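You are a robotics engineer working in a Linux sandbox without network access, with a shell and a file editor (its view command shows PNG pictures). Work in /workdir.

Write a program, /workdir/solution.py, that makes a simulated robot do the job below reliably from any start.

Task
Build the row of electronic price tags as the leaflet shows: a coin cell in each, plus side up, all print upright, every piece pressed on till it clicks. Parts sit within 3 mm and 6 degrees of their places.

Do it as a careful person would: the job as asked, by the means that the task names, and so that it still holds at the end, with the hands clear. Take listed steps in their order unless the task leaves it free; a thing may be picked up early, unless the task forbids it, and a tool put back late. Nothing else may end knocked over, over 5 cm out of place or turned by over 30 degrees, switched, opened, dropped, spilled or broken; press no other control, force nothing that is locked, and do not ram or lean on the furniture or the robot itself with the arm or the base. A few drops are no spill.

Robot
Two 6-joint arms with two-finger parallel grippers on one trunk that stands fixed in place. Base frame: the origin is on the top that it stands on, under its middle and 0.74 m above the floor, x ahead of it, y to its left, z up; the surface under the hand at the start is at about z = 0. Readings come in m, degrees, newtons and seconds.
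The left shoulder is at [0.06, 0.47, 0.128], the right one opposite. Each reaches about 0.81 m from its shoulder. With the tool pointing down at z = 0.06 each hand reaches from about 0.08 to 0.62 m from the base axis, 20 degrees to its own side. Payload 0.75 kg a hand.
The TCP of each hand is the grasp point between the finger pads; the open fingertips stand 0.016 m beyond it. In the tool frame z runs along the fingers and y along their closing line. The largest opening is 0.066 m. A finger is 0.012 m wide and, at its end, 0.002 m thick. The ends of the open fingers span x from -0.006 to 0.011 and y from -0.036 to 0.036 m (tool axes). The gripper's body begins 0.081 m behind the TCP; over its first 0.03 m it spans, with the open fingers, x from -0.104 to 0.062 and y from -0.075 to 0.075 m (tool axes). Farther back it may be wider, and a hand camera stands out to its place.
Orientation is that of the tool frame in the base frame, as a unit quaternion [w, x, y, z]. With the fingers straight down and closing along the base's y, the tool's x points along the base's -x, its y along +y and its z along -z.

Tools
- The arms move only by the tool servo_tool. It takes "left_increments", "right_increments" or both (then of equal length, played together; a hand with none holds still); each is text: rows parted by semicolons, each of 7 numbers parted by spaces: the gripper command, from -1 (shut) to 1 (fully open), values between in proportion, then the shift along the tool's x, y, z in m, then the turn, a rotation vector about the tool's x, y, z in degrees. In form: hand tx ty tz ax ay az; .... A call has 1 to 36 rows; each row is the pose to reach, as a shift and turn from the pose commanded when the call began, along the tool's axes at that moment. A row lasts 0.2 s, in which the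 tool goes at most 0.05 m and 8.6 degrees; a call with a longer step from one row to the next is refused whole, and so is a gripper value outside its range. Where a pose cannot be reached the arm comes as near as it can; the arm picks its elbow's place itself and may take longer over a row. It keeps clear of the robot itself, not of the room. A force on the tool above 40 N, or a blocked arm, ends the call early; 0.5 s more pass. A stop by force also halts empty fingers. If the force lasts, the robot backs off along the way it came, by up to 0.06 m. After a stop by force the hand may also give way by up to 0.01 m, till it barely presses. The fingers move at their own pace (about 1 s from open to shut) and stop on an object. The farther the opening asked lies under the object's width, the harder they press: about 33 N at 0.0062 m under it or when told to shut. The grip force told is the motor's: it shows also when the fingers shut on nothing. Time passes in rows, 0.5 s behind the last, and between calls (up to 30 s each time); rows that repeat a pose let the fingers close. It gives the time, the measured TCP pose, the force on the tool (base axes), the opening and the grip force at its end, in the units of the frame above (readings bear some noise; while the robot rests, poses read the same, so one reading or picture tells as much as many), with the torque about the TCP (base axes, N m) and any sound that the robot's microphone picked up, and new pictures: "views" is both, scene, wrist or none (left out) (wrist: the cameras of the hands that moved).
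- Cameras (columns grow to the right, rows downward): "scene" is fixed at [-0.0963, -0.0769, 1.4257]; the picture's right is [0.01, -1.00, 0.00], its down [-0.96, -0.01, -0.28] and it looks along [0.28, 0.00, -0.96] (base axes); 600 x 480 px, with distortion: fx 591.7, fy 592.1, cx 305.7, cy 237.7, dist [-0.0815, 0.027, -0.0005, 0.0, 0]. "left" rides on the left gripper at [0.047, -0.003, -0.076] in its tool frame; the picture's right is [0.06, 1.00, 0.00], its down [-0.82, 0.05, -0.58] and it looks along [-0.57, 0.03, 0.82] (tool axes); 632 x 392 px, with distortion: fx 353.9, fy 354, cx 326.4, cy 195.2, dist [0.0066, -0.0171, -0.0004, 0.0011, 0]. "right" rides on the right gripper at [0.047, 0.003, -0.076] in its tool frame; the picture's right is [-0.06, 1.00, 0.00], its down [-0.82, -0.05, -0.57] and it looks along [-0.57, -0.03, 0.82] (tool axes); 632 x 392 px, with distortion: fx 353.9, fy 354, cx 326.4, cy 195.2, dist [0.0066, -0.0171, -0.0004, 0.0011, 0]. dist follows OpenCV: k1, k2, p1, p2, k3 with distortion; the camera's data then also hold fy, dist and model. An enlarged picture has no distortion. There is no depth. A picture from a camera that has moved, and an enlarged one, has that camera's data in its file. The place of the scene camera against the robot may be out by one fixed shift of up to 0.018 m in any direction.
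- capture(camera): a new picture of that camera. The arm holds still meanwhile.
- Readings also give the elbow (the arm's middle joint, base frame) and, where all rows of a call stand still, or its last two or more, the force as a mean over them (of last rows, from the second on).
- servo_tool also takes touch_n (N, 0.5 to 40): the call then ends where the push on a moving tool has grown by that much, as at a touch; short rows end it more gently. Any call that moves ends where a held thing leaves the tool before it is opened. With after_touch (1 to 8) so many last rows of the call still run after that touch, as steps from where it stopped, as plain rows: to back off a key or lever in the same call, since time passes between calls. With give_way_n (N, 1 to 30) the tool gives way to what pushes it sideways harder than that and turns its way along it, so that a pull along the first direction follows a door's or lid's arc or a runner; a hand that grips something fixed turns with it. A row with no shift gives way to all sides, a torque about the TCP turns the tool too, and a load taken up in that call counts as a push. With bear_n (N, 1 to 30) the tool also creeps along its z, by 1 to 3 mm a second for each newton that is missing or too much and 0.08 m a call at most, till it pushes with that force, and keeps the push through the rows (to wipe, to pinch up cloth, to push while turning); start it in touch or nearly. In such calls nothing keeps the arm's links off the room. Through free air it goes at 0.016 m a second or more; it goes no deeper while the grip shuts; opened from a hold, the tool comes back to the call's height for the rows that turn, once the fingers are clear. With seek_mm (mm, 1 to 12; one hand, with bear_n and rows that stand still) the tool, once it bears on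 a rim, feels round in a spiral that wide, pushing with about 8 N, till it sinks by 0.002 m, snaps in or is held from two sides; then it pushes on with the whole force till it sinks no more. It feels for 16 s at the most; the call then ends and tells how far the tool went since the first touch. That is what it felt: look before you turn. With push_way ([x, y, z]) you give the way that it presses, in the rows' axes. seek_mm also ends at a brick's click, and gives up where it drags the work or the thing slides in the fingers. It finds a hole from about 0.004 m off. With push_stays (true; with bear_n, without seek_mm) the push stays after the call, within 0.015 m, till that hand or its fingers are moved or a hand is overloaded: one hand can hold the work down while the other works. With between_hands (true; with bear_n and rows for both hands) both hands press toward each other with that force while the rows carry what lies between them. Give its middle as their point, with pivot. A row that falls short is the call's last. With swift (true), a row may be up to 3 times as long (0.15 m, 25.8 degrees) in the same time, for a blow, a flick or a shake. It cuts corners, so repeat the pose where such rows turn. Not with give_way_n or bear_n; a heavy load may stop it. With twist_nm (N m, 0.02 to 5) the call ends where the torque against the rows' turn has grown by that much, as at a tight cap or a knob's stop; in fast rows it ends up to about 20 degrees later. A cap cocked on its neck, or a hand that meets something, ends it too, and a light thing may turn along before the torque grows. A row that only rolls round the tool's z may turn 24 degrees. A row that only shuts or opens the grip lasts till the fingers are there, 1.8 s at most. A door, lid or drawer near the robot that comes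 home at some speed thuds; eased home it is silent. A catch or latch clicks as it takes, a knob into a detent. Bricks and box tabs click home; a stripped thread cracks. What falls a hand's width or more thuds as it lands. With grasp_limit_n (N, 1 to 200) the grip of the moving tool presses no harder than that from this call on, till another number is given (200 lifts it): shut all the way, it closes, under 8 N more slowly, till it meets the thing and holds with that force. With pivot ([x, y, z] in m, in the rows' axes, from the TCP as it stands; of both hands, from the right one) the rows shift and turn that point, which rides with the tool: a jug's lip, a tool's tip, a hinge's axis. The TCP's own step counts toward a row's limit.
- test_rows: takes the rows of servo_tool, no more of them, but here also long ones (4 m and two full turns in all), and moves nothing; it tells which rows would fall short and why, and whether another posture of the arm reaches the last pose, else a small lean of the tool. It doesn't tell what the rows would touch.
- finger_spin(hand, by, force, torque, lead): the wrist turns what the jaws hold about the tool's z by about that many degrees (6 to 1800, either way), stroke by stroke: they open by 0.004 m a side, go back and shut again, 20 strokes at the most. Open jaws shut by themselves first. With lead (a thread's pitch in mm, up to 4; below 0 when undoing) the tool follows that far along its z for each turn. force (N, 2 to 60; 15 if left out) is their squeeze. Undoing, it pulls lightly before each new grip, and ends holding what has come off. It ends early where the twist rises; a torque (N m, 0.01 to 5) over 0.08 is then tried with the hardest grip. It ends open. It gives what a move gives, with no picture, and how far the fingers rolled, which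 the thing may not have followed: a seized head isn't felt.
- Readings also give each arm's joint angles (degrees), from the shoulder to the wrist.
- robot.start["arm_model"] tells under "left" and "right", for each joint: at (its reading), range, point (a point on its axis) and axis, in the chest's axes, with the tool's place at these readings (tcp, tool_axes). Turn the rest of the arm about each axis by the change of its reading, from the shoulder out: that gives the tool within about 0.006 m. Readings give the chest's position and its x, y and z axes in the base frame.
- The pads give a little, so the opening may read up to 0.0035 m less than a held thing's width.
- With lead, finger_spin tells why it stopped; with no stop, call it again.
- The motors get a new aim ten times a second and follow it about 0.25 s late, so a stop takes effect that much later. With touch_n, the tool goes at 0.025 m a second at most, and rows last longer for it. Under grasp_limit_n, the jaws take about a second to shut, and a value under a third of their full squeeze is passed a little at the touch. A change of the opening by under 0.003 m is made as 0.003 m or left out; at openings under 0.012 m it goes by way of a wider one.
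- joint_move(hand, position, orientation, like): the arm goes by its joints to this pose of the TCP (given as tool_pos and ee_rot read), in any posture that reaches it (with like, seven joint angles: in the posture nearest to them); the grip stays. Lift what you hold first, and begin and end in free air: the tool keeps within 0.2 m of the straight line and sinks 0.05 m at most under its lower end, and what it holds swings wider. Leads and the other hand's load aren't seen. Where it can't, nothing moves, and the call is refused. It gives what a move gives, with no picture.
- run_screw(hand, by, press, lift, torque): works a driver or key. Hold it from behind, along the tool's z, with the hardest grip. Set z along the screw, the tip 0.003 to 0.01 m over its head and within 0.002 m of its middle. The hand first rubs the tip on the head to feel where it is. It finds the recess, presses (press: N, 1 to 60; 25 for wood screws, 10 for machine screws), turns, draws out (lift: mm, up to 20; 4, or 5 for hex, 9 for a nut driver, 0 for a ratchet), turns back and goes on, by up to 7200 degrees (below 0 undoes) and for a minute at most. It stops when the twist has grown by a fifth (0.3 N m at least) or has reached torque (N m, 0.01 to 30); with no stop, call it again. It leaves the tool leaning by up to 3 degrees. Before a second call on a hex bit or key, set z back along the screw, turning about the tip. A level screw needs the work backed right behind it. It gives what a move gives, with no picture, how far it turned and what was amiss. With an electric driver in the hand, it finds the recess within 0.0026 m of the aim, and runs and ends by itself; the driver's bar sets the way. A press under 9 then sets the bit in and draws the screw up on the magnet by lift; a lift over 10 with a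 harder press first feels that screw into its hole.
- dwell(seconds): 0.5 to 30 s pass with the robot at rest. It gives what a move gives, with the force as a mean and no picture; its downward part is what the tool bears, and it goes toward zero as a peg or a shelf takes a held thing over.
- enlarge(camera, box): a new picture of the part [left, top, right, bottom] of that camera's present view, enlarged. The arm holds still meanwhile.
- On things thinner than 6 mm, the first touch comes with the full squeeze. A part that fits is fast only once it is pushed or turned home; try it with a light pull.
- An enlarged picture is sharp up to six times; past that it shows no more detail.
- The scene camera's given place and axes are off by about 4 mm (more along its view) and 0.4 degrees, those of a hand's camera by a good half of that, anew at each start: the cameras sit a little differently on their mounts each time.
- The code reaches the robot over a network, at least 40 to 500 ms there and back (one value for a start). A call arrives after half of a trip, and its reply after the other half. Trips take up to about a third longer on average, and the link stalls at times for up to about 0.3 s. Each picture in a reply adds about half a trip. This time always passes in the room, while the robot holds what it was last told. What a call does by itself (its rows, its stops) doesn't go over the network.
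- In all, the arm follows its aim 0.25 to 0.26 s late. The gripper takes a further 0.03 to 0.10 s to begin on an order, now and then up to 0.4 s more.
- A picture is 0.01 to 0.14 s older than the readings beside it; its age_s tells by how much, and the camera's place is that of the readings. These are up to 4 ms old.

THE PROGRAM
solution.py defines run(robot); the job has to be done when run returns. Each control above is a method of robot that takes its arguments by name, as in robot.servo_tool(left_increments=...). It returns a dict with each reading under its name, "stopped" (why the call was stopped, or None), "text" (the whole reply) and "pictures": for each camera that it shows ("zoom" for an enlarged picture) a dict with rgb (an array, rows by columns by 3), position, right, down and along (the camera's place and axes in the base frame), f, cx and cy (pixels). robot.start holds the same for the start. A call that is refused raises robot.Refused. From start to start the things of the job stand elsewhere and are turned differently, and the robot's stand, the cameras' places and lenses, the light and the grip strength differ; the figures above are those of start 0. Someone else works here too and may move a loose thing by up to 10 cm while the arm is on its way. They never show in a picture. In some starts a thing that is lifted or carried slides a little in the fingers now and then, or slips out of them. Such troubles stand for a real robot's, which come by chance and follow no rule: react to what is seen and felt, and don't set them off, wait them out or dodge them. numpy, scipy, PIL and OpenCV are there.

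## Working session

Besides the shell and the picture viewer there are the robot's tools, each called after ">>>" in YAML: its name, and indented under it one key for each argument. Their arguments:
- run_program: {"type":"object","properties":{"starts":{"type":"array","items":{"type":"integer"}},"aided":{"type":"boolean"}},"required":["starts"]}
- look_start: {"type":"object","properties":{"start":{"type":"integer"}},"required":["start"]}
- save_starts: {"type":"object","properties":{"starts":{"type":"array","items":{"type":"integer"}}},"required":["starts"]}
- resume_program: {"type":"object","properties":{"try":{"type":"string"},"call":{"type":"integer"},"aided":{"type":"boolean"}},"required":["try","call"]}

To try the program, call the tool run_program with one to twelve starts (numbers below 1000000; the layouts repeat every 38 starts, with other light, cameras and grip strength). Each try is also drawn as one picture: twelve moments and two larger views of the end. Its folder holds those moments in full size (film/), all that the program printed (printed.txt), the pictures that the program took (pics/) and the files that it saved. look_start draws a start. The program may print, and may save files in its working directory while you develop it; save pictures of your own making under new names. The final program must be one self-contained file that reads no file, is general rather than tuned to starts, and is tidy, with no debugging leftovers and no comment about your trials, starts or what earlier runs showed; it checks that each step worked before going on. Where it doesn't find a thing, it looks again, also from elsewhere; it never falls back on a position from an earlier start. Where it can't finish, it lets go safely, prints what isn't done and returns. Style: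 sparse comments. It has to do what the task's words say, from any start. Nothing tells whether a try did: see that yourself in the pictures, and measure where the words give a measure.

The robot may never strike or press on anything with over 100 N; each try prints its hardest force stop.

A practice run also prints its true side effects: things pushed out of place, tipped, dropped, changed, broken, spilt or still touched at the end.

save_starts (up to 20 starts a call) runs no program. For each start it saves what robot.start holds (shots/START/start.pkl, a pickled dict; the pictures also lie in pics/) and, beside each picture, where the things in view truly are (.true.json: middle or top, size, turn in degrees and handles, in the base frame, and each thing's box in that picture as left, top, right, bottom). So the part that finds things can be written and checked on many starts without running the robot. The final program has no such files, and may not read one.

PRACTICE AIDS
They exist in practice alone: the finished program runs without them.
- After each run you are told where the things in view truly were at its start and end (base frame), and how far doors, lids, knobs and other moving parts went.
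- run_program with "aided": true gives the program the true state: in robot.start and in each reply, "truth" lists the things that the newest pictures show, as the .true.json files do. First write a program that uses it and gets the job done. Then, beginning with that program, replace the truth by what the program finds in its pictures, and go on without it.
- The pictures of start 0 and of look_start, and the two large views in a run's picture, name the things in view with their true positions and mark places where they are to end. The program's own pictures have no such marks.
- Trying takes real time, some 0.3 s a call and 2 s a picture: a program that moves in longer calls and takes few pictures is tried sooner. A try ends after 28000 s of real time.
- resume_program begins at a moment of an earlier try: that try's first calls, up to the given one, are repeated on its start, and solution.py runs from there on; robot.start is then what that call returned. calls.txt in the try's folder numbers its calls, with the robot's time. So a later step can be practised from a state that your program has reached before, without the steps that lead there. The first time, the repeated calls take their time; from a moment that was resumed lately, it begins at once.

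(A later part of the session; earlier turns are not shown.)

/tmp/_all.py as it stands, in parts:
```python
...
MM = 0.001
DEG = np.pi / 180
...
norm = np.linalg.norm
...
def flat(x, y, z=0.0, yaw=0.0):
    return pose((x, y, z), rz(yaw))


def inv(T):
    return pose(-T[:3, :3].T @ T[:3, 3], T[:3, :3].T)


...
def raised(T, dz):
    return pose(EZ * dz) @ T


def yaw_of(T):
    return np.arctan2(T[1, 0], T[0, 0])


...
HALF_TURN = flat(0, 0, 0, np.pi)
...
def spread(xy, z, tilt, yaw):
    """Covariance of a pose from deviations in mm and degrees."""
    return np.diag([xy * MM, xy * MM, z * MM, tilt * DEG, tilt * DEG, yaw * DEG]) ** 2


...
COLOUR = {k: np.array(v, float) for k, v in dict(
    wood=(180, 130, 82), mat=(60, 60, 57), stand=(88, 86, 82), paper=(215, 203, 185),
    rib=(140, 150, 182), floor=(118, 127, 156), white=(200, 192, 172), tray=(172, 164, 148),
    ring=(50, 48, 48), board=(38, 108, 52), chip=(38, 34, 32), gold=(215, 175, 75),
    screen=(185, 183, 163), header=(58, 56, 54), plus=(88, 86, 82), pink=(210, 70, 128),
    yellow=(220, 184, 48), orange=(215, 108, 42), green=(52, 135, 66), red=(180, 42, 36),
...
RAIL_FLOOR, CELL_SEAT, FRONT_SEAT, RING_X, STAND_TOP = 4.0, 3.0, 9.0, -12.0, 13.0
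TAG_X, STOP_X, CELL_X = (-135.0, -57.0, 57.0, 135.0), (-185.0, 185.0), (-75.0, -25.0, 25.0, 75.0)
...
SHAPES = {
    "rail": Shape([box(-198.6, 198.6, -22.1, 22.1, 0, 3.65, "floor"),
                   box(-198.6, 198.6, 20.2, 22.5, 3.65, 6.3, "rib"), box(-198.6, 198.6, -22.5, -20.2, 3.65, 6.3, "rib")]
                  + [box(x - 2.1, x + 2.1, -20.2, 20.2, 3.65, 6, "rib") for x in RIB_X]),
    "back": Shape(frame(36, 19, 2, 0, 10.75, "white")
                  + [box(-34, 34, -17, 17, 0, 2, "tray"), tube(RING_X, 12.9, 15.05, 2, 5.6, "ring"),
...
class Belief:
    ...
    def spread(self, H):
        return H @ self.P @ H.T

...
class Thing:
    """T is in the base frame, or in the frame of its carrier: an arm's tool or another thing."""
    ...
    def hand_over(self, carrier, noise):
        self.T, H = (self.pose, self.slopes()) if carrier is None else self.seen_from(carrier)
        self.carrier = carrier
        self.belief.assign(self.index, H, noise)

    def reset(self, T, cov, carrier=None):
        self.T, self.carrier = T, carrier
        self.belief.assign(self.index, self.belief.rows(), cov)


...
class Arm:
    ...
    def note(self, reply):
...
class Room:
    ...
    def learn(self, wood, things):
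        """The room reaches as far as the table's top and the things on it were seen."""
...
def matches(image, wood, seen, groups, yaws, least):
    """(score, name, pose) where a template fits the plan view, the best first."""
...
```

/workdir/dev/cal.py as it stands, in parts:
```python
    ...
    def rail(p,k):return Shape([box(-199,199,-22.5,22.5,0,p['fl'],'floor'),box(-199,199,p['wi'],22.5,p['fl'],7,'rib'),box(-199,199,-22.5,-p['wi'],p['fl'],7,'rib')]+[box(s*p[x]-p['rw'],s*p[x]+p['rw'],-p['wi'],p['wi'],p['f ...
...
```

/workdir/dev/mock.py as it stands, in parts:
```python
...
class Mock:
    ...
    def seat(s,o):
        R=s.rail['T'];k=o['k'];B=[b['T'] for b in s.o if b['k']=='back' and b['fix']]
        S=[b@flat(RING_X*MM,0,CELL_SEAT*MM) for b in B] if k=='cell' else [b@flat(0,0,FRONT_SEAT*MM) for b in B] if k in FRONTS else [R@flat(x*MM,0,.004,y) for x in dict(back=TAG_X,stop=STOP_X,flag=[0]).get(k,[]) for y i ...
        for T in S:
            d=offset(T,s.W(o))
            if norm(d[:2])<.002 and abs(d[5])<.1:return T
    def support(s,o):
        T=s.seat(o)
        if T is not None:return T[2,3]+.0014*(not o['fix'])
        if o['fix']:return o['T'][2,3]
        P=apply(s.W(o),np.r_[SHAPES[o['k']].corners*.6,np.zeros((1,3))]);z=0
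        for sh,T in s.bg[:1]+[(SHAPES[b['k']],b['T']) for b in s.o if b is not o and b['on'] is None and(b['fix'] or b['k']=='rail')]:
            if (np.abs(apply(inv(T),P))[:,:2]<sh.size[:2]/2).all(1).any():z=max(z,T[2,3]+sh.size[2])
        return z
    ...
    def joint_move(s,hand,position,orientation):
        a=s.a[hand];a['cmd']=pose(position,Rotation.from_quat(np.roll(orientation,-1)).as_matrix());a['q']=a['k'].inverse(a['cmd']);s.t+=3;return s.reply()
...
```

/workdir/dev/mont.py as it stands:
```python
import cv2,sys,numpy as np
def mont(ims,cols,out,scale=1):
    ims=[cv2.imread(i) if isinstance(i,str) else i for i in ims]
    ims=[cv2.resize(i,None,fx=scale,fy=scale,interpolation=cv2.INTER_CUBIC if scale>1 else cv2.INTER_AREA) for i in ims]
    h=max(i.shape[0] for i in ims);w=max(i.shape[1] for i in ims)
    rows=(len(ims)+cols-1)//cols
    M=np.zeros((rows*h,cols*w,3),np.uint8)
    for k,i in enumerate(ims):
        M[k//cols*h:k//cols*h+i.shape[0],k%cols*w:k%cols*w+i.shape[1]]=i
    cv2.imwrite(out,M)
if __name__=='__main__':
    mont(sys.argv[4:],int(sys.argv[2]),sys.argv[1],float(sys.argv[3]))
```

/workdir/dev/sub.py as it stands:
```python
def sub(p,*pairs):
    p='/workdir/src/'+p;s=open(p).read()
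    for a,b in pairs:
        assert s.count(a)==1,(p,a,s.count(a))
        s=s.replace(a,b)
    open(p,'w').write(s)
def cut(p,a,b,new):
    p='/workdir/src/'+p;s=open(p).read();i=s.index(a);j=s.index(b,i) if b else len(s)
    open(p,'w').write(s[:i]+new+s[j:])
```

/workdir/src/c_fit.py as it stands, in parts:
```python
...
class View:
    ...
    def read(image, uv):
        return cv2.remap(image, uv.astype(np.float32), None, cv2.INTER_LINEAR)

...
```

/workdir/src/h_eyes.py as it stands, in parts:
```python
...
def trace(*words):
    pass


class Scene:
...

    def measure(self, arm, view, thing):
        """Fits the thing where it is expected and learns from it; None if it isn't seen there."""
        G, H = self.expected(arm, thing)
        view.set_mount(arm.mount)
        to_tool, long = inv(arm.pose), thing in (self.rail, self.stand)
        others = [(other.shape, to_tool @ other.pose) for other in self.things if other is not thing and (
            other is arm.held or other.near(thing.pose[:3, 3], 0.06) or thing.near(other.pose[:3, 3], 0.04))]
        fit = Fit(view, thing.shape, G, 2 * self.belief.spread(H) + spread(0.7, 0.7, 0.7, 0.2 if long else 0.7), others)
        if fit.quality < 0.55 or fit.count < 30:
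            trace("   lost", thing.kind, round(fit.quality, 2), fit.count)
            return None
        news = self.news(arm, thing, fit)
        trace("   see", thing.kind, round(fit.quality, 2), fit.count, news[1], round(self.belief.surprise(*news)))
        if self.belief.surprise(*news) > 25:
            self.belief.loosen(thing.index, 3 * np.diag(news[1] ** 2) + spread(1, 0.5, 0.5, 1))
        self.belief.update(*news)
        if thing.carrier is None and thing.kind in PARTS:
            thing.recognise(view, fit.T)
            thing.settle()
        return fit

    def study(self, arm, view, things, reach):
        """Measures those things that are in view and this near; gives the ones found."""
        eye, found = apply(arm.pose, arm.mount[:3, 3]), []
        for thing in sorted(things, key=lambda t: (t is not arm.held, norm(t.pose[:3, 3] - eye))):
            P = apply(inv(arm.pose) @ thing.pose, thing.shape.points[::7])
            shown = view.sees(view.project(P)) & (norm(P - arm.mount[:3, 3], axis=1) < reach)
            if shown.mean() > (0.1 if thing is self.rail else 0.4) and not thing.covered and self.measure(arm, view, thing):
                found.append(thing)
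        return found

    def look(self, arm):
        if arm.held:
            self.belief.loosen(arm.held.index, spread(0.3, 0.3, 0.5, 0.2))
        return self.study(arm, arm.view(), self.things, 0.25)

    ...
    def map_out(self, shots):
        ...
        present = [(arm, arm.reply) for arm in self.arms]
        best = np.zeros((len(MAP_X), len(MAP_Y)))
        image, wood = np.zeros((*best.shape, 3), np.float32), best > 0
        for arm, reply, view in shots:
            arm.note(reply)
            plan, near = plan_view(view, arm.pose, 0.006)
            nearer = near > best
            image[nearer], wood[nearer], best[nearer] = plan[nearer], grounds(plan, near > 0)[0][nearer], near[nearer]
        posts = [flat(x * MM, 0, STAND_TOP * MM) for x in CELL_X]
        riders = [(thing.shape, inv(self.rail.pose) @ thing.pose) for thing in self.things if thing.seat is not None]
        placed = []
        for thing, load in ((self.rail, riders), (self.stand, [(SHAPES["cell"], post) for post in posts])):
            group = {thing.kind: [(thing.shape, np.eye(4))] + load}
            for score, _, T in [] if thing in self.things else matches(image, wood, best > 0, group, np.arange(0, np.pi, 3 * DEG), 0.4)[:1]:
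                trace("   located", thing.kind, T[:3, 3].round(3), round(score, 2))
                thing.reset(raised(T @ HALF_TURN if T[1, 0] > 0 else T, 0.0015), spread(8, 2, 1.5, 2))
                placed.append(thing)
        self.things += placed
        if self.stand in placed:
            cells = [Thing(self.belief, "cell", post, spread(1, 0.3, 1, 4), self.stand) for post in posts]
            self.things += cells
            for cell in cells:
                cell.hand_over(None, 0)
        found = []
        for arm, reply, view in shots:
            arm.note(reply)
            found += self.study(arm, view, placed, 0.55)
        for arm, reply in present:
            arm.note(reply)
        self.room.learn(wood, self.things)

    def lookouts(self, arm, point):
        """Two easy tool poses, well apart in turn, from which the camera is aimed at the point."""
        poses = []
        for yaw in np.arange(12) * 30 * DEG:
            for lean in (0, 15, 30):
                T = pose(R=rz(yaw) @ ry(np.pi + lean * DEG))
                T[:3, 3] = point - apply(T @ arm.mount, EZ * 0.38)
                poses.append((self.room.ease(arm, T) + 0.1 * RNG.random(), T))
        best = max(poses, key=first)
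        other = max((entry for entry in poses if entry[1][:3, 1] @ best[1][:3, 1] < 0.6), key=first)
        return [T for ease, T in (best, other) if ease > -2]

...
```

```bash
cd /workdir; cat dev/mock.py dev/log.py dev/x7.py dev/rec.py dev/rp.py dev/lg.sh dev/sub.py dev/build.sh
```

```text
"""Kinematic stand-in for smoke tests: python3 mock.py START [slip prob] [move prob]"""
import sys,os,pickle,json,glob,time,numpy as np
os.makedirs('/tmp/mock',exist_ok=True);os.chdir('/tmp/mock')
exec(compile(open('/workdir/solution.py').read(),'/workdir/solution.py','exec'))
KN={'tag rail':'rail','coin cell':'cell','end stop':'stop','tag back':'back','sale flag':'flag','noodle sauce tag front':'orange','pickled greens tag front':'green','stock powder tag front':'red','table salt tag front':'black','cell stand':'stand'}
class Mock:
    class Refused(Exception):pass
    def __init__(s,n,slip,move):
        s.rng=np.random.default_rng(n);s.slip,s.move=slip,move;st=pickle.load(open(f'/workdir/shots/{n%38}/start.pkl','rb'));tr={}
        for f in glob.glob(f'/workdir/shots/{n%38}/pics/*.true.json'):
            for t in json.load(open(f))['things']:tr[t['name'],tuple(t['centre'])]=t
        tT=lambda t:flat(*t['centre'][:2],t['foot_top_z'][0],t['yaw']*DEG)
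        s.o=[dict(name=t['name'],k=KN[t['name']],T=tT(t),on=None,fix=False) for t in tr.values() if t['name'] in KN and t['name']!='cell stand']
        c=[o['T'] for o in s.o if o['k']=='cell'];T=c[0].copy();T[:3,3]=np.mean([x[:3,3] for x in c],0)*(1,1,0);s.o.append(dict(name='cell stand',k='stand',T=T,on=None,fix=True))
        s.rail=[o for o in s.o if o['k']=='rail'][0];s.bg=[(Shape([box(-220,220,-50,50,0,3,'mat')]),raised(s.rail['T'],-.003))]
        x=max(o['T'][0,3] for o in s.o)+.05;s.bg.append((Shape([box(0,5,-440,440,0,265,'paper')]),pose((x,0,0),ry(.4))))
        s.t=0;s.a={};s.pic=st['pictures']
        for h in('left','right'):
            k=Linkage(st,h);T=pose(st[h+'_tool_pos'],Rotation.from_quat(np.roll(st[h+'_ee_rot'],-1)).as_matrix());p=st['pictures'][h]
            s.a[h]=dict(k=k,cmd=T,q=k.inverse(T),e=s.rng.normal(size=6)*Arm.OFFSET*.8,gap=.066,held=None,m=inv(T)@pose(p['position'],Rotation.from_matrix(np.c_[p['right'],p['down'],p['along']]).as_matrix()),dm=twist(s.rng.normal(size=6)*np.repeat([.001,.003],3)))
        s.start={**st,**s.reply(),'pictures':st['pictures'],'truth':s.truth()}
    def truth(s):return [dict(name=o['name'],centre=list(s.W(o)[:3,3]),foot_top_z=[s.W(o)[2,3]],yaw=yaw_of(s.W(o))/DEG,tilt=0) for o in s.o]
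    def tool(s,a):return a['k'].forward(a['q']+a['e'])
    def W(s,o):return o['T'] if o['on'] is None else s.tool(o['on'])@o['T']
    def reply(s,stopped=None,text=''):
        r=dict(time_s=s.t,stopped=stopped,text=text,pictures={})
        for h,a in s.a.items():
            T=a['k'].forward(a['q']);r.update({h+'_tool_pos':list(T[:3,3]),h+'_ee_rot':list(np.roll(Rotation.from_matrix(T[:3,:3]).as_quat(),1)),h+'_finger_gap':a['gap'],h+'_force':[0,0,0],h+'_mean force':[0,0,0]})
        return r
    def seat(s,o):
        R=s.rail['T'];k=o['k'];B=[b['T'] for b in s.o if b['k']=='back' and b['fix']]
        S=[b@flat(RING_X*MM,0,CELL_SEAT*MM) for b in B] if k=='cell' else [b@flat(0,0,FRONT_SEAT*MM) for b in B] if k in FRONTS else [R@flat(x*MM,0,.004,y) for x in dict(back=TAG_X,stop=STOP_X,flag=[0]).get(k,[]) for y in(0,np.pi)]
        for T in S:
            d=offset(T,s.W(o))
            if norm(d[:2])<.002 and abs(d[5])<.1:return T
    def support(s,o):
        T=s.seat(o)
        if T is not None:return T[2,3]+.0014*(not o['fix'])
        if o['fix']:return o['T'][2,3]
        P=apply(s.W(o),np.r_[SHAPES[o['k']].corners*.6,np.zeros((1,3))]);z=0
        for sh,T in s.bg[:1]+[(SHAPES[b['k']],b['T']) for b in s.o if b is not o and b['on'] is None and(b['fix'] or b['k']=='rail')]:
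            if (np.abs(apply(inv(T),P))[:,:2]<sh.size[:2]/2).all(1).any():z=max(z,T[2,3]+sh.size[2])
        return z
    def settle(s,o):
        T=s.W(o);o['on']=None;o['T']=T;o['T']=flat(*T[:2,3],s.support(o),yaw_of(T))
    def joint_move(s,hand,position,orientation):
        a=s.a[hand];a['cmd']=pose(position,Rotation.from_quat(np.roll(orientation,-1)).as_matrix());a['q']=a['k'].inverse(a['cmd']);s.t+=3;return s.reply()
    def servo_tool(s,**kw):
        h='left' if 'left_increments' in kw else 'right';a=s.a[h];rows=np.array([r.split() for r in kw[h+'_increments'].split(';')],float);text='';stop=None
        assert len(rows)<=36 and np.isfinite(rows).all();last=base=a['cmd'];q0=a['q']
        for r in rows:
            T=base@twist(r[1:]*np.repeat([1,DEG],3));d=offset(last,T);assert norm(d[:3])<.05 and norm(d[3:])<8.6*DEG;last=T;s.t+=.2
            if a['held'] and not a['held']['fix'] and norm(d[:3])>.01 and s.rng.random()<s.slip/10:
                o=a['held'];a['held']=None;o['T']=o['T']@flat(*s.rng.normal(size=2)*.01,0,s.rng.normal()*.4);s.settle(o);stop='left the tool';print('mock: slip',o['k']);break
            a['cmd']=T;q=a['k'].inverse(T);c=q+np.array([0,.2,.55,0,-.1,0])*DEG+np.eye(6)[1]*1.9*DEG*norm((a['k'].chain(q)[1][3]-a['k'].shoulder)[:2])+s.rng.normal(size=6)*.04*DEG;a['q']=np.clip(a['q'],c-Arm.FRICTION,c+Arm.FRICTION)
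        s.t+=.7;want=(rows[0,0]+1)*.033;tip=apply(s.tool(a),TIP);o=a['held'];deep=-tip[2]
        if o and not o['fix']:deep=s.support(o)-s.W(o)[2,3]
        elif o:deep=o['T'][2,3]+.006-tip[2]
        elif a['gap']<.01:
            for b in s.o:
                if b['k'] not in('rail','stand') and (np.abs(apply(inv(b['T']),tip))[:2]<SHAPES[b['k']].size[:2]/2).all():
                    d=b['T'][2,3]+(.006 if b['k']=='back' else SHAPES[b['k']].size[2])-tip[2]
                    if d>deep:deep,o=d,b
        if deep>0:
            tq=a['k'].jacobian(a['q'])[:3].T@s.tool(a)[2,:3];F=deep/(tq@(tq/Arm.STIFFNESS));T=raised(s.tool(a),deep)
            if F>3:T0=s.tool(dict(a,q=q0));T0[2,3]=T[2,3];T=T0
            a['q']=a['k'].inverse(T)-a['e']
            if o and not o['fix'] and F>14 and s.seat(o) is not None:o['T']=s.seat(o);o['on']=None;o['fix']=True;text='heard: snap'
        if a['held'] and want>a['gap']+.002:
            if not a['held']['fix']:s.settle(a['held'])
            a['held']=None
        if not a['held']:
            for o in s.o if want<a['gap'] else():
                sz=SHAPES[o['k']].size;p=apply(inv(o['T']),tip)
                if not o['fix'] and o['k']!='rail' and(np.abs(p[:2])<sz[:2]/2).all() and p[2]<sz[2] and want<sz[1]<a['gap']:
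                    G=inv(s.tool(a))@o['T'];G[1,3]=0;o['T']=G;o['on']=a;a['held']=o;want=sz[1]-.001
            a['gap']=want
        if stop:a['cmd']=a['k'].forward(a['q'])
        if not a['held'] and len(rows)>5 and s.rng.random()<s.move:
            for o in s.o:
                if not o['fix'] and o['on'] is None and o['k'] not in('rail','cell') and norm(o['T'][:2,3]-tip[:2])<.03:
                    o['T']=o['T']@flat(*s.rng.uniform(-.07,.07,2),0,s.rng.normal()*.5);s.settle(o);print('mock: moved',o['k'])
        return s.reply(stop,text)
    def capture(s,camera):
        s.t+=.3
        if camera=='scene':return dict(text='',pictures={},truth=s.truth())
        a=s.a[camera];p=s.pic[camera];C=s.tool(a)@a['m']@a['dm'];f=p['f'];K=2;v,u=(np.mgrid[:392*K,:632*K].astype('f4')+.5)/K-.5
        rays=np.stack([(u-p['cx'])/f,(v-p['cy'])/f,u*0+1],-1)@C[:3,:3].T.astype('f4');eye=C[:3,3];depth=np.where(rays[...,2]<-.01,-eye[2]/rays[...,2],9)
        im=(COLOUR['wood'].astype('f4')*(1+.05*np.sin((eye[0]+rays[...,0]*depth)*200))[...,None]).astype('f4')
        for sh,T in s.bg+[(SHAPES[o['k']],s.W(o)) for o in s.o]:
            Q=apply(inv(C)@T,np.r_[sh.corners,sh.corners+EZ*sh.size[2]] if sh.size[2]<.1 else sh.points)
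            if Q[:,2].max()<.02:continue
            uv=(Q[:,:2]/np.maximum(Q[:,2:],.01)*f+(p['cx'],p['cy']))*K;lo,hi=np.clip([uv.min(0)-4,uv.max(0)+4],0,(632*K,392*K)).astype(int);w=np.s_[lo[1]:hi[1],lo[0]:hi[0]]
            if not depth[w].size:continue
            d,c=sh.cast(apply(inv(T),eye),rays[w].reshape(-1,3)@T[:3,:3]);d=d.reshape(depth[w].shape);m=d<depth[w];depth[w][m]=d[m];c=np.maximum(c,-160*c);im[w][m]=c.reshape(*d.shape,3)[m]
        im=cv2.resize(im,(632,392),interpolation=cv2.INTER_AREA)
        for o in finger_outlines(a['gap']):
            Q=apply(inv(a['m']@a['dm']),o);cv2.fillPoly(im,[np.int32(Q[:,:2]/Q[:,2:]*f+(p['cx'],p['cy']))],(25,25,25))
        im=(cv2.GaussianBlur(im,(0,0),.6)+s.rng.normal(size=im.shape)*2).clip(0,255).astype('u1')
        return dict(text='',truth=s.truth(),pictures={camera:dict(rgb=im,f=f,cx=p['cx'],cy=p['cy'])})
m=Mock(int(sys.argv[1]),*(list(map(float,sys.argv[2:]))+[0,0])[:2]);t0=time.time();run(m)
print('mock: seated',sum(o['fix'] for o in m.o)-1,'of',len(m.o)-2,'sim',round(m.t),'real',round(time.time()-t0))


KIND={'tag rail':'rail','coin cell':'cell','end stop':'stop','tag back':'back','sale flag':'flag','noodle sauce tag front':'orange','pickled greens tag front':'green','stock powder tag front':'red','table salt tag front':'black','cell stand':'stand'}
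def trueT(t): return flat(t['centre'][0],t['centre'][1],t['foot_top_z'][0],t['yaw']*DEG)
np.set_printoptions(suppress=True,linewidth=200)
LOG=open('log.txt','w');CALLS=[0,0,0];LAST=[]
def trace(*a):
    a=[np.r_[x[:3]/MM,x[3:]/DEG].round(1) if isinstance(x,np.ndarray) and x.shape==(6,) else x for x in a]
    print('%4d %4.0f p%d'%tuple(CALLS),*a,file=LOG,flush=True)
def _near(tr,t):
    c=[x for x in tr if KIND.get(x['name'])==t.kind]
    return min(c,key=lambda x:norm(np.array(x['centre'])-t.pose[:3,3])) if c else None
def TRUTH(arm,thing,base,seat):
    tr=LAST;a,b=_near(tr,thing),_near(tr,base)
    if not(a and b):return ''
    B=trueT(b)
    if abs(wrap(yaw_of(B)-yaw_of(base.pose)))>2:B=B@HALF_TURN
    d=apply(inv(B@seat),[*a['centre'][:2],a['foot_top_z'][0]])/MM
    return 'true %.1f %.1f %.0f yaw %.0f tilt %d'%(*d,wrap((a['yaw']*DEG-yaw_of(B@seat))*2)/2/DEG,a['tilt'])
def run(robot):
    j=Job(robot);j.build()


import pickle as _pk
class _Rec:
    def __init__(s,robot):
        s._r=robot;s.start=robot.start;s.Refused=robot.Refused;s._n=0;s._f=None;s._put('start',{},robot.start)
    def _put(s,name,k,r):
        r=dict(r);CALLS[0]+=name!='start';CALLS[1]=r.get('time_s',CALLS[1])
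        if r.get('pictures'):
            CALLS[2]+=name!='start'
            r['pictures']={c:{**p,'rgb':cv2.imencode('.jpg',p['rgb'],[cv2.IMWRITE_JPEG_QUALITY,97,cv2.IMWRITE_JPEG_SAMPLING_FACTOR,cv2.IMWRITE_JPEG_SAMPLING_FACTOR_444])[1]} for c,p in r['pictures'].items()}
        s.note(name,k,r)
        if 'truth' in r:LAST[:]=r['truth']
        odd=[l for l in r.get('text','').splitlines() if not l.startswith(('left_','right_','chest','time','left joints','right joints','truth','stops so far'))]
        if name!='start' and(odd or r.get('stopped')) and(name!='capture' or 'heard' in r['text']):trace('!!',name,r.get('stopped'),' / '.join(odd)[:400])
    def note(s,name,k,r=None):
        if s._f is None or s._f.tell()>30e6:
            s._f=open('rec%02d.pkl'%s._n,'wb');s._n+=1
        _pk.dump((name,k,r),s._f);s._f.flush()
    def __getattr__(s,name):
        def f(**k):
            r=getattr(s._r,name)(**k);s._put(name,k,r);return r
        return f
_view=Arm.view
def _v(a):
    v=_view(a);NOTE('state',dict(hand=a.hand,pose=a.pose,mount=a.mount,gap=a.gap,things=[(m.kind,m.pose,m.carrier is a,m.covered,id(m)) for m in a.belief.members if isinstance(m,Thing)]));return v
Arm.view=_v
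_run=run
def run(robot):
    global NOTE
    r=_Rec(robot);NOTE=r.note
    _run(r)
"""offline replay of the survey: rp.py RUN_DIR..."""
from lib import *
import lib
verbose=sys.argv[1]=='-v'
if verbose:lib.trace=lambda *a:print(*[show(x) if isinstance(x,np.ndarray) and x.shape==(6,) else x for x in a])
ims=[]
for d in sys.argv[1+verbose:]:
    t0=time.time();L=load(d)
    class R:start={**L[0][2],'pictures':{c:pic(L[0][2],c) for c in L[0][2]['pictures']}}
    j=Job(R);shots=[]
    for v in [v for v in views(d) if v.T[2,3]>.2][:14]:
        a=j.arms[v.hand=='right'];a.note(v.last);v.set_mount(a.mount);shots.append((a,v.last,v));j.take_in(a,v,[k for k in PARTS if k!='cell'])
    j.weed();j.map_out(shots);tr=truths(d);out=[];err=[];used=[]
    for t in tr:
        k=KIND[t['name']];c=[x for x in j.things if x.kind in family(k)];T=trueT(t)
        x=min(c,key=lambda x:norm(x.pose[:2,3]-T[:2,3]),default=None)
        if x is None or norm(x.pose[:2,3]-T[:2,3])>.025:out.append('MISS %s %s'%(k,t['centre'][:2]));continue
        used.append(x);dy=wrap(yaw_of(x.pose)-yaw_of(T));dy=wrap(2*dy)/2 if k in('stop','rail','stand') else dy
        err.append((norm(x.pose[:2,3]-T[:2,3])/MM,abs(dy)/DEG))
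        if x.kind!=k or abs(dy)>8*DEG:out.append('WRONG %s as %s %d'%(k,x.kind,dy/DEG))
        if k=='rail':out.append('rail %s'%show(np.r_[x.pose[:3,3]-T[:3,3],0,0,dy])[[0,1,2,5]].round(1))
    out+=['GHOST %s %s %.2f'%(x.kind,x.pose[:3,3].round(2),x.merit) for x in j.things if x not in used and x.kind!='stand']
    print(d[-12:],'%ds'%(time.time()-t0),'err',np.mean(err,0).round(1),np.max(err,0).round(1),'minmerit %.2f'%min(x.merit for x in used if x.kind in PARTS and x.kind!='cell'),*out,flush=True)
    im=np.repeat(j.room.bare[...,None]*np.uint8(160),3,2);im[cells_of(np.c_[j.room.front,MAP_Y])]=(0,0,255)
    for y in j.room.sides:im[:,cells_of(np.array([0,y]))[1]]=(0,255,255)
    for x in j.things:
        P=apply(x.pose,x.shape.corners);cv2.polylines(im,[np.int32(cells_of(P))[::-1].T.copy()],1,(255,255,0))
    cv2.imwrite('/tmp/map_%s.png'%d.split('/')[-1],im[::-1,::-1])
#!/bin/bash
# lg.sh RUN from to [pattern to drop]
awk -v a=$2 -v b=$3 '$1>=a && $1<=b' /workdir/runs/$1/log.txt | grep -vE "${4:-see }" | awk '{$2="";$3="";print}' | sed 's/  */ /g;s/\[ /[/g;s/ \]/]/g;s/True/T/g;s/False/F/g' | cut -c1-120
def sub(p,*pairs):
    p='/workdir/src/'+p;s=open(p).read()
    for a,b in pairs:
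        assert s.count(a)==1,(p,a,s.count(a))
        s=s.replace(a,b)
    open(p,'w').write(s)
def cut(p,a,b,new):
    p='/workdir/src/'+p;s=open(p).read();i=s.index(a);j=s.index(b,i) if b else len(s)
    open(p,'w').write(s[:i]+new+s[j:])
#!/bin/bash
# build.sh [extra dev files]: concatenates src into solution.py
cd /workdir; cat src/[a-z]_*.py "$@" > solution.py; python3 -m py_compile solution.py && wc -l solution.py
```

```bash
cd /workdir/dev; cat > /tmp/e.py <<'EOF'
from sub import *
cut('h_eyes.py','        posts = [flat(x * MM','    def lookouts','''        posts = [flat(x * MM, 0, STAND_TOP * MM) for x in CELL_X]
        riders = [(thing.shape, inv(self.rail.pose) @ thing.pose) for thing in self.things if thing.seat is not None]
        all_mat = np.where(wood[..., None], COLOUR["mat"], image), np.zeros_like(wood)
        for thing, load, plan in (self.rail, riders, all_mat), (self.stand, [(SHAPES["cell"], post) for post in posts], (image, wood)):
            group = {thing.kind: [(thing.shape, np.eye(4))] + load}
            for score, _, T in [] if thing in self.things else matches(*plan, best > 0, group, np.arange(0, np.pi, 3 * DEG), 0.4)[:1]:
                trace("   located", thing.kind, T[:3, 3].round(3), round(score, 2))
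                thing.reset(raised(T @ HALF_TURN if T[1, 0] > 0 else T, 0.0015), spread(8, 2, 1.5, 2))
                cells = [Thing(self.belief, "cell", post, spread(1, 0.3, 1, 4), thing) for post in posts if thing is self.stand]
                for cell in cells:
                    cell.hand_over(None, 0)
                known, self.things, sightings = self.things, self.things + [thing] + cells, 0
                for arm, reply, view in shots:
                    arm.note(reply)
                    sightings += len(self.study(arm, view, [thing], 0.55, 0.7))
                if not sightings:
                    self.things = known
        for arm, reply in present:
            arm.note(reply)
        self.room.learn(wood, self.things)

''')
sub('h_eyes.py',
('def measure(self, arm, view, thing):','def measure(self, arm, view, thing, least):'),
('if fit.quality < 0.55 or','if fit.quality < least or'),
('def study(self, arm, view, things, reach):','def study(self, arm, view, things, reach=0.25, least=0.55):'),
('self.measure(arm, view, thing):','self.measure(arm, view, thing, least):'),
('arm.view(), self.things, 0.25)','arm.view(), self.things)'))
EOF
cp /tmp/e.py ./_e.py; python3 _e.py; cd ..; dev/build.sh; cd dev; (python3 rp.py ../runs/018_start{7,10} ../runs/009_start{31,3} > /tmp/a.txt 2>&1 & python3 rp.py ../runs/018_start{20,24} ../runs/009_start{19,34} > /tmp/b.txt 2>&1; wait); cat /tmp/a.txt /tmp/b.txt; cat lib.py
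```

```text
1437 solution.py
s/018_start7 71s err [3.2 0.4] [5.  0.8] minmerit 0.87 rail [ 4.1 -1.4 -0.2 -0.8]
/018_start10 62s err [3.3 0.4] [4.8 1.9] minmerit 0.67 rail [-0.4  2.9 -2.   0.5]
/009_start31 64s err [4.8 0.4] [6.6 0.9] minmerit -0.14 rail [-4.4  0.8 -1.3  0.5]
s/009_start3 58s err [5.1 0.5] [11.1  1.4] minmerit 0.51 rail [ 3.1 -1.3  1.2  0.7]
/018_start20 67s err [5.3 0.8] [7.8 2.3] minmerit 0.68 rail [ 3.2 -7.1  1.  -0.8]
/018_start24 64s err [4.5 0.9] [9.6 1.5] minmerit 0.71 rail [-1.1 -3.2 -1.6 -0.7]
/009_start19 62s err [3.9 0.6] [6.2 1. ] minmerit 1.43 rail [ 2.6 -3.5 -0.2 -0.5] MISS cell [0.241, 0.11] MISS cell [0.246, 0.061] MISS cell [0.252, 0.011] MISS cell [0.257, -0.039] MISS stand [0.249, 0.036]
/009_start34 64s err [2.7 0.4] [5.5 0.9] minmerit 1.55 rail [ 2.2 -2.1  1.8 -0. ] MISS orange [0.033, -0.216] MISS flag [0.129, -0.187]
import glob,pickle,sys,time,os
_src=''.join(open(f).read() for f in sorted(glob.glob('/workdir/src/[a-y]_*.py')))
open('/tmp/_all.py','w').write(_src)
exec(compile(_src,'/tmp/_all.py','exec'))
from mont import mont
np.set_printoptions(suppress=True,precision=2,linewidth=200)
def qR(q): return Rotation.from_quat([q[1],q[2],q[3],q[0]]).as_matrix()
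def toolT(r,h): return pose(r[h+'_tool_pos'],qR(r[h+'_ee_rot']))
def camT(p): return pose(p['position'],Rotation.from_matrix(np.c_[p['right'],p['down'],p['along']]).as_matrix())
KIND={'tag rail':'rail','coin cell':'cell','end stop':'stop','tag back':'back','sale flag':'flag','noodle sauce tag front':'orange','pickled greens tag front':'green','stock powder tag front':'red','table salt tag front':'black','cell stand':'stand'}
def trueT(t): return flat(t['centre'][0],t['centre'][1],t['centre'][2]-t['size'][2]/2,t['yaw']*DEG)
def overlay(view,fits,S=2):
    im=cv2.resize(view.rgb[...,::-1].clip(0,255).astype('u1'),None,fx=S,fy=S,interpolation=cv2.INTER_CUBIC)
    for f in fits:
        if not hasattr(f,'edges'):continue
        for uv,ok in zip(f.edges.uv,f.edges.found):
            cv2.circle(im,tuple(int(v) for v in ((uv+.5)*S-.5)*8),6,(0,255,0) if ok else (0,0,255),-1,cv2.LINE_AA,3)
    return im
def show(x): return np.r_[x[:3]/MM,x[3:]/DEG]
def load(d):
    out=[]
    for f in sorted(glob.glob(d+'/rec*.pkl')):
        with open(f,'rb') as fh:
            while True:
                try: out.append(pickle.load(fh))
                except EOFError: break
    return out
def pic(r,c):
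    p=r['pictures'][c];return {**p,'rgb':cv2.imdecode(p['rgb'],1)}
def rundir(n): return glob.glob('/workdir/runs/%03d_*'%n)[0]
def views(d):
    out=[]
    for n,k,r in load(d):
        if r and "left_tool_pos" in r:last=r
        if r and n!="start":
            for h in('left','right'):
                if h in r.get('pictures',{}):
                    p=pic(r,h);Tt=toolT(last,h);v=View(p,inv(Tt)@camT(p),last[h+"_finger_gap"]);v.last=last;v.T=Tt;v.hand=h;v.r=r;out.append(v)
    return out
def aims(d,h):
    L=load(d);k=Linkage(L[0][2],h);cur=toolT(L[0][2],h);q0=k.inverse(cur)
    for n,kw,r in L:
        if n=='joint_move' and kw['hand']==h: cur=pose(kw['position'],qR(kw['orientation']));q0=k.inverse(toolT(r,h))
        if n=='servo_tool' and h+'_increments' in kw:
            rows=np.array([[float(x) for x in row.split()] for row in kw[h+'_increments'].split(';')])
            a0=k.inverse(cur);cur=cur@twist(rows[-1,1:]*np.repeat([1,DEG],3));q=k.inverse(toolT(r,h))
            yield dict(a0=a0,a=k.inverse(cur),q0=q0,q=q,rows=rows,kw=kw,r=r)
            q0=q
            if r['stopped']:cur=toolT(r,h)
def steps(d):
    """numbered calls with the state noted before each capture"""
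    out=[];n=0
    for name,k,r in load(d):
        if name=='state':out[-1]['state']=k
        elif r is not None:
            n+=name!='start';out.append(dict(n=n,name=name,k=k,r=r))
    return out
def draw(s,edges=True,S=1):
    st=s['state'];v=View(pic(s['r'],st['hand']),st['mount'],st['gap'])
    im=cv2.resize(v.rgb[...,::-1].astype('u1'),None,fx=S,fy=S,interpolation=cv2.INTER_CUBIC)
    for kind,T,held,cov,_ in st['things'] if edges else():
        G=inv(st['pose'])@T;e=visible_edges(v,SHAPES[kind],G)
        for uv in v.project(apply(G,e[0]))[::2]:cv2.circle(im,tuple(int(x) for x in ((uv+.5)*S-.5)*8),5,(255,0,255) if held else (255,255,0),-1,cv2.LINE_AA,3)
    cv2.putText(im,str(s['n']),(5,im.shape[0]-8),0,.7,(255,255,255),2);return im
def truths(d):
    tr=[]
    for n,k,r in load(d):
        for t in (r or {}).get('truth',[]):
            if KIND.get(t['name']) and all(o['name']!=t['name'] or norm(np.subtract(t['centre'],o['centre']))>.01 for o in tr):tr.append(t)
    return tr
```

```bash
cd /workdir/dev; python3 - <<'EOF'
s=open('mock.py').read()
s=s.replace("def joint_move(s,hand,position,orientation):","def joint_move(s,hand,position,orientation,like=None):")
s=s.replace("h+'_force':[0,0,0]","h+'_joint angles':[0]*7,h+'_force':[0,0,0]")
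s=s.replace("if norm(d[:2])<.002 and abs(d[5])<.1:return T","if abs(d[:2]).max()<.0011 and abs(d[5])<.1:return T")
s=s.replace("T[2,3]+.0014*(not o['fix'])","T[2,3]+.001*(not o['fix'] and o['k']!='cell')")
s=s.replace("o['T']=flat(*T[:2,3],s.support(o),yaw_of(T))","o['T']=flat(*T[:2,3],s.support(o),yaw_of(T));o['fix']=o['k']=='cell' and s.seat(o) is not None")
s=s.replace("if o and not o['fix'] and F>14","if o and o['k']!='cell' and not o['fix'] and F>14")
s=s.replace("z=max(z,T[2,3]+sh.size[2])","z=max(z,T[2,3]+(.006 if o['k']=='cell' and sh is SHAPES['back'] else sh.size[2]))")
open('mock.py','w').write(s)
EOF
cd ..; dev/build.sh dev/log.py dev/x7.py dev/rec.py; timeout 560 python3 dev/mock.py 0 2>&1 | tail -20; grep -vE "see |found" /tmp/mock/log.txt | head -70 | cut -c1-150
```

```text
1490 solution.py
  32   74 p14    located rail [ 0.383 -0.049  0.   ] 0.86
  32   74 p14    located stand [0.266 0.003 0.   ] 0.89
  32   74 p14 PLAN back [0.274 0.256 0.001] -0.135 left 0.0
  35   82 p15 pick miss back [-2.1  2.  49.5  0.   0.1  0.3]
  37   84 p16 pick miss back [-0.6  0.3 19.8 -0.  -0.1 -0. ]
  39   86 p17 pick miss back [-0.4  0.2  0.  -0.   0.   0.1]
  40   87 p17 shut 0.037
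  42   89 p18 held [ 0.4 -0.  -0.1  0.   0.1 -0.1]
  48   96 p20 hover [0. 0.]
  49   96 p21   miss back [-0.2 -0.2  6.4  0.1  0.   0. ] True True true -0.6 -0.4 7 yaw 0 tilt 0
  52  101 p22   miss back [ 0.3 -0.1  1.9  0.2 -0.1 -0. ] True True true 0.0 -0.2 2 yaw 0 tilt 0
  52  101 p22 down 0.73
  53  103 p22 !! servo_tool None heard: snap
  53  103 p22 push 15 [0, 0, 0] 1 [ 0.  -0.  -0.1  0.  -0.   0. ]
  57  108 p23   miss back [ 0.8  0.  -0.4 -0.1 -0.  -0. ] True True true 0.0 0.0 0 yaw 0 tilt 0
  57  108 p23 SEATED back 0 1
  57  108 p23 PLAN back [ 0.118  0.196 -0.   ] -0.057 left -0.13
  60  115 p24 pick miss back [ 1.5 -1.1 50.2 -0.7 -0.2  0.1]
  62  117 p25 pick miss back [-0.3 -0.3 20.1 -0.2 -0.2  0.1]
  64  119 p26 pick miss back [ 0.2 -0.2 -0.1 -0.1 -0.1 -0.1]
  65  120 p26 shut 0.037
  67  121 p27 held [-0.2 -0.2  0.   0.2  0.3  0.1]
  73  131 p29 hover [0. 0.]
  74  131 p30   miss back [-0.4  0.   6.7  0.2  0.1 -0. ] True True true -0.7 0.0 7 yaw -0 tilt 0
  77  136 p31   miss back [ 0.3 -0.3  2.1  0.  -0.  -0. ] True True true 0.1 -0.3 2 yaw -0 tilt 0
  77  136 p31 down 0.51
  78  138 p31 !! servo_tool None heard: snap
  78  138 p31 push 15 [0, 0, 0] 1 [ 0.  -0.  -0.1  0.  -0.   0. ]
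  82  143 p32   miss back [ 0.1 -0.  -0.1 -0.1  0.  -0. ] True True true -0.0 0.0 0 yaw 0 tilt 0
  82  143 p32 SEATED back 0 1
  82  143 p32 PLAN back [ 0.428  0.276 -0.001] 0.057 right -9.0
  82  143 p32 RELAY -1.32 left [ 0.12 -0.04  0.  ]
  86  154 p33 pick miss back [-1.  -1.4 49.9 -0.7 -0.4 -0.3]
  88  156 p34 pick miss back [-0.2 -0.2 20.  -0.2 -0.2  0. ]
  90  158 p35 pick miss back [ 0.2 -0.1  0.4 -0.1 -0.   0. ]
  91  159 p35 shut 0.037
  93  161 p36 held [ 1.7 -2.7 -0.4  0.6  0.2 -0.1]
 102  179 p38 PLAN back [ 0.12  -0.04  -0.001] 0.057 right 0.0
 106  192 p39 pick miss back [-0.2  0.1 50.2  0.4  0.4 -0.2]
 108  194 p40    lost cell 1.0 29
 108  194 p40    lost cell 1.0 28
 108  194 p40 pick miss back [ 0.5  0.1 19.9  0.  -0.  -0. ]
 110  196 p41 pick miss back [ 0.3 -0.6 -0.2 -0.2 -0.  -0. ]
 111  197 p41 shut 0.037
 113  199 p42 held [-0.4 -0.2  0.2  0.4  0.1  0. ]
 119  208 p44 hover [0. 0.]
 120  208 p45   miss back [-0.2 -0.1  7.2 -0.1  0.2 -0. ] True True true -0.9 -0.1 8 yaw -0 tilt 0
 123  212 p46   miss back [-0.3  0.5  1.8  0.2  0.2 -0.2] True True true -0.6 0.5 2 yaw -0 tilt 0
 123  212 p46 down 0.67
 124  215 p46 !! servo_tool None heard: snap
 124  215 p46 push 15 [0, 0, 0] 1 [-0.   0.   0.1 -0.  -0.   0. ]
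 128  220 p47   miss back [-0.1 -0.  -0.  -0.1 -0.1 -0. ] True True true 0.0 0.0 0 yaw 0 tilt 0
 128  220 p47 SEATED back 0 1
 128  220 p47 PLAN back [0.128 0.31  0.001] 0.135 right -9.0
 128  220 p47 RELAY -0.63 left [ 0.12 -0.04  0.  ]
 132  228 p48 pick miss back [ 0.6  1.2 50.5  0.7  0.6  0. ]
 134  231 p49 pick miss back [ 0.1 -0.1 20.4  0.2  0.   0.1]
 136  233 p50 pick miss back [-0.2  0.2  0.1  0.2 -0.3 -0.1]
 137  234 p50 shut 0.037
 139  235 p51 held [ 0.3 -0.1 -0.1 -0.4  0.8  0. ]
 147  247 p53 PLAN back [ 0.12 -0.04  0.  ] 0.135 right -0.01
 151  259 p54 pick miss back [ 0.7  0.2 50.6  0.3 -0.1 -0.1]
 153  262 p55 pick miss back [ 0.1 -0.1 20.1 -0.  -0.2 -0.1]
 155  264 p56 pick miss back [-0.1 -0.2 -0.4 -0.1 -0.1  0. ]
 156  265 p56 shut 0.037
 158  266 p57 held [ 0.1 -0.1  0.4  0.2  0.2 -0. ]
 161  272 p58    lost rail 1.0 15
 161  272 p58 MISHAP the rail wasn't where it had been seen
 199  349 p74    located rail [ 0.381 -0.052  0.   ] 0.9
 199  349 p74 PLAN back [ 0.381 -0.34   0.   ] 0.135 right 0.0
```

```bash
cd /workdir; grep -E "PLAN|RELAY|MISHAP|SEATED|LOSE|lost" /tmp/mock/log.txt | tail -n +14 | head -70 | cut -c1-110; tail -3 /tmp/mock/log.txt
```

```text
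 161  272 p58    lost rail 1.0 15
 161  272 p58 MISHAP the rail wasn't where it had been seen
 199  349 p74 PLAN back [ 0.381 -0.34   0.   ] 0.135 right 0.0
 224  386 p83 SEATED back 0 1
 224  386 p83 PLAN cell [0.266 0.028 0.014] -0.012 right -0.2
 319  497 p122 MISHAP a cell part didn't go home
 319  497 p122 PLAN cell [ 0.381 -0.099  0.013] -0.012 right -0.2
 406  602 p157 MISHAP a cell part didn't go home
 406  602 p157 PLAN cell [ 0.27  -0.022  0.014] -0.012 right -0.2
 493  708 p192 MISHAP a cell part didn't go home
 493  708 p192 PLAN cell [ 0.377 -0.176  0.013] -0.012 right -0.2
 580  814 p227 MISHAP a cell part didn't go home
 580  814 p227 PLAN cell [0.261 0.078 0.014] -0.012 left -0.2
 668  927 p262 MISHAP a cell part didn't go home
 668  927 p262 PLAN cell [0.388 0.094 0.012] -0.012 left -0.2
 677  941 p265 MISHAP a grasp missed
 677  941 p265 PLAN cell [0.387 0.094 0.012] -0.012 left -0.9
 686  950 p268 MISHAP a grasp missed
 686  950 p268 PLAN cell [0.388 0.094 0.012] -0.012 left -0.9
 695  964 p271 MISHAP a grasp missed
 695  964 p271 PLAN cell [ 0.273 -0.071  0.013] -0.012 left -1.04
 752 1030 p294 SEATED cell 7 0
 752 1030 p294 PLAN cell [ 0.382 -0.097  0.013] -0.012 right -1.6
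 765 1050 p299    lost cell 0.96 27
 832 1130 p326    lost cell 0.97 29
 840 1139 p329 MISHAP a cell part didn't go home
 840 1139 p329 PLAN cell [ 0.381 -0.098  0.012] -0.012 right -1.6
 845 1149 p331    lost cell 1.0 18
 874 1182 p343    lost cell 0.97 29
 884 1194 p347    lost cell 0.97 29
 914 1230 p359   miss cell [-0.3  0.6  2.5  0.5 -0.  -0. ] True True true -0.3 0.7 3 yaw 0 tilt 0
 914 1230 p359 down 0.0
 915 1232 p359 hover [ 0.5 -0.8]
```

```bash
cd /workdir; awk '$1>=224 && $1<=290' /tmp/mock/log.txt | grep -v "see " | cut -c1-130 | head -50
```

```text
 224  386 p83   miss back [-0.   0.  -0.2 -0.   0.2 -0. ] True True true 0.0 0.0 0 yaw 0 tilt 0
 224  386 p83 SEATED back 0 1
 224  386 p83 PLAN cell [0.266 0.028 0.014] -0.012 right -0.2
 227  391 p84 pick miss cell [-0.1  0.8 50.9 -0.5  0.2 -0.2]
 229  393 p85 pick miss cell [ 0.9  0.4 19.1  0.1 -0.2 -0.1]
 231  395 p86 pick miss cell [-0.5  0.6  1.   0.1  0.1 -0.1]
 233  397 p87 pick miss cell [-0.3  0.4  0.7  0.1  0.1 -0.1]
 235  399 p88 pick miss cell [-0.3  0.3  0.7  0.1  0.1 -0.1]
 237  400 p89 pick miss cell [-0.3  0.3  0.7  0.1  0.1 -0. ]
 239  402 p90 pick miss cell [-0.2  0.2  0.7  0.1  0.1 -0. ]
 240  403 p90 shut 0.023399999999999997
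 242  404 p91 held [ 0.1 -0.2 -0.8  0.1  0.2 -0.1]
 247  411 p93 hover [0. 0.]
 248  411 p94   miss cell [-0.2 -1.8  8.1 11.8 -2.3 -0.3] True True true 0.0 -0.9 8 yaw -0 tilt 0
 251  415 p95   miss cell [-0.1  0.1  2.6 -4.5  0.5  0.1] True True true -0.1 0.1 3 yaw 0 tilt 0
 251  415 p95 down 0.11
 252  417 p95 hover [0.5 0. ]
 253  417 p96   miss cell [ 1.1  0.1  6.4 -0.6  0.1 -0. ] True True true 1.1 0.1 7 yaw 0 tilt 0
 256  421 p97   miss cell [ 0.3 -0.1  2.5 -0.2  0.   0. ] True True true 0.3 -0.2 3 yaw 0 tilt 0
 256  421 p97 down 0.07
 257  423 p97 hover [-1.  0.]
 258  423 p98   miss cell [-1.2  0.5  7.3  0.  -0.   0. ] True True true -1.2 0.4 8 yaw 0 tilt 0
 261  427 p99   miss cell [-0.7  0.2  2.5  0.  -0.1  0. ] True True true -0.7 0.0 3 yaw 0 tilt 0
 261  427 p99 down 0.03
 262  429 p99 hover [1.2 0. ]
 263  429 p100   miss cell [ 1.2 -0.3  6.2  0.1  0.1  0.1] True True true 1.2 -0.4 7 yaw 0 tilt 0
 266  433 p101   miss cell [ 0.6 -0.1  2.5 -0.1  0.   0.1] True True true 0.6 -0.3 3 yaw 0 tilt 0
 266  433 p101 down 0.02
 267  435 p101 hover [1.2 0.2]
 268  435 p102   miss cell [1.1 0.2 6.9 0.1 0.1 0.1] True True true 1.1 -0.0 7 yaw 0 tilt 0
 271  439 p103   miss cell [1.1 0.2 2.5 0.  0.1 0. ] True True true 1.1 -0.1 3 yaw 0 tilt 0
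 271  439 p103 down 0.01
 272  441 p103 hover [-1.  -0.5]
 273  441 p104   miss cell [-0.5 -0.6  6.  -0.  -0.2 -0. ] True True true -0.5 -0.9 6 yaw 0 tilt 0
 276  445 p105   miss cell [-0.9 -0.8  2.3 -0.1 -0.4 -0.1] True True true -0.9 -1.1 3 yaw 0 tilt 0
 276  445 p105 down 0.01
 277  447 p105 hover [-1.5  0.2]
 278  447 p106   miss cell [-1.8  0.3  6.5  0.1 -0.1  0. ] True True true -1.9 0.0 7 yaw 0 tilt 0
 281  451 p107   miss cell [-1.4 -0.5  2.4 -0.2 -0.2  0. ] True True true -1.5 -0.7 3 yaw 0 tilt 0
 281  451 p107 down 0.01
 282  453 p107 hover [-1.2  0.8]
 283  453 p108   miss cell [-1.5  0.4  6.8  0.  -0.1  0.1] True True true -1.6 0.1 7 yaw 0 tilt 0
 286  457 p109   miss cell [-1.   0.4  2.4 -0.1  0.1 -0.1] True True true -1.1 0.2 3 yaw 0 tilt 0
 286  457 p109 down 0.01
 287  459 p109 hover [1.5 0. ]
 288  459 p110   miss cell [1.2 0.2 6.6 0.1 0.2 0. ] True True true 1.1 -0.1 7 yaw 0 tilt 0
```

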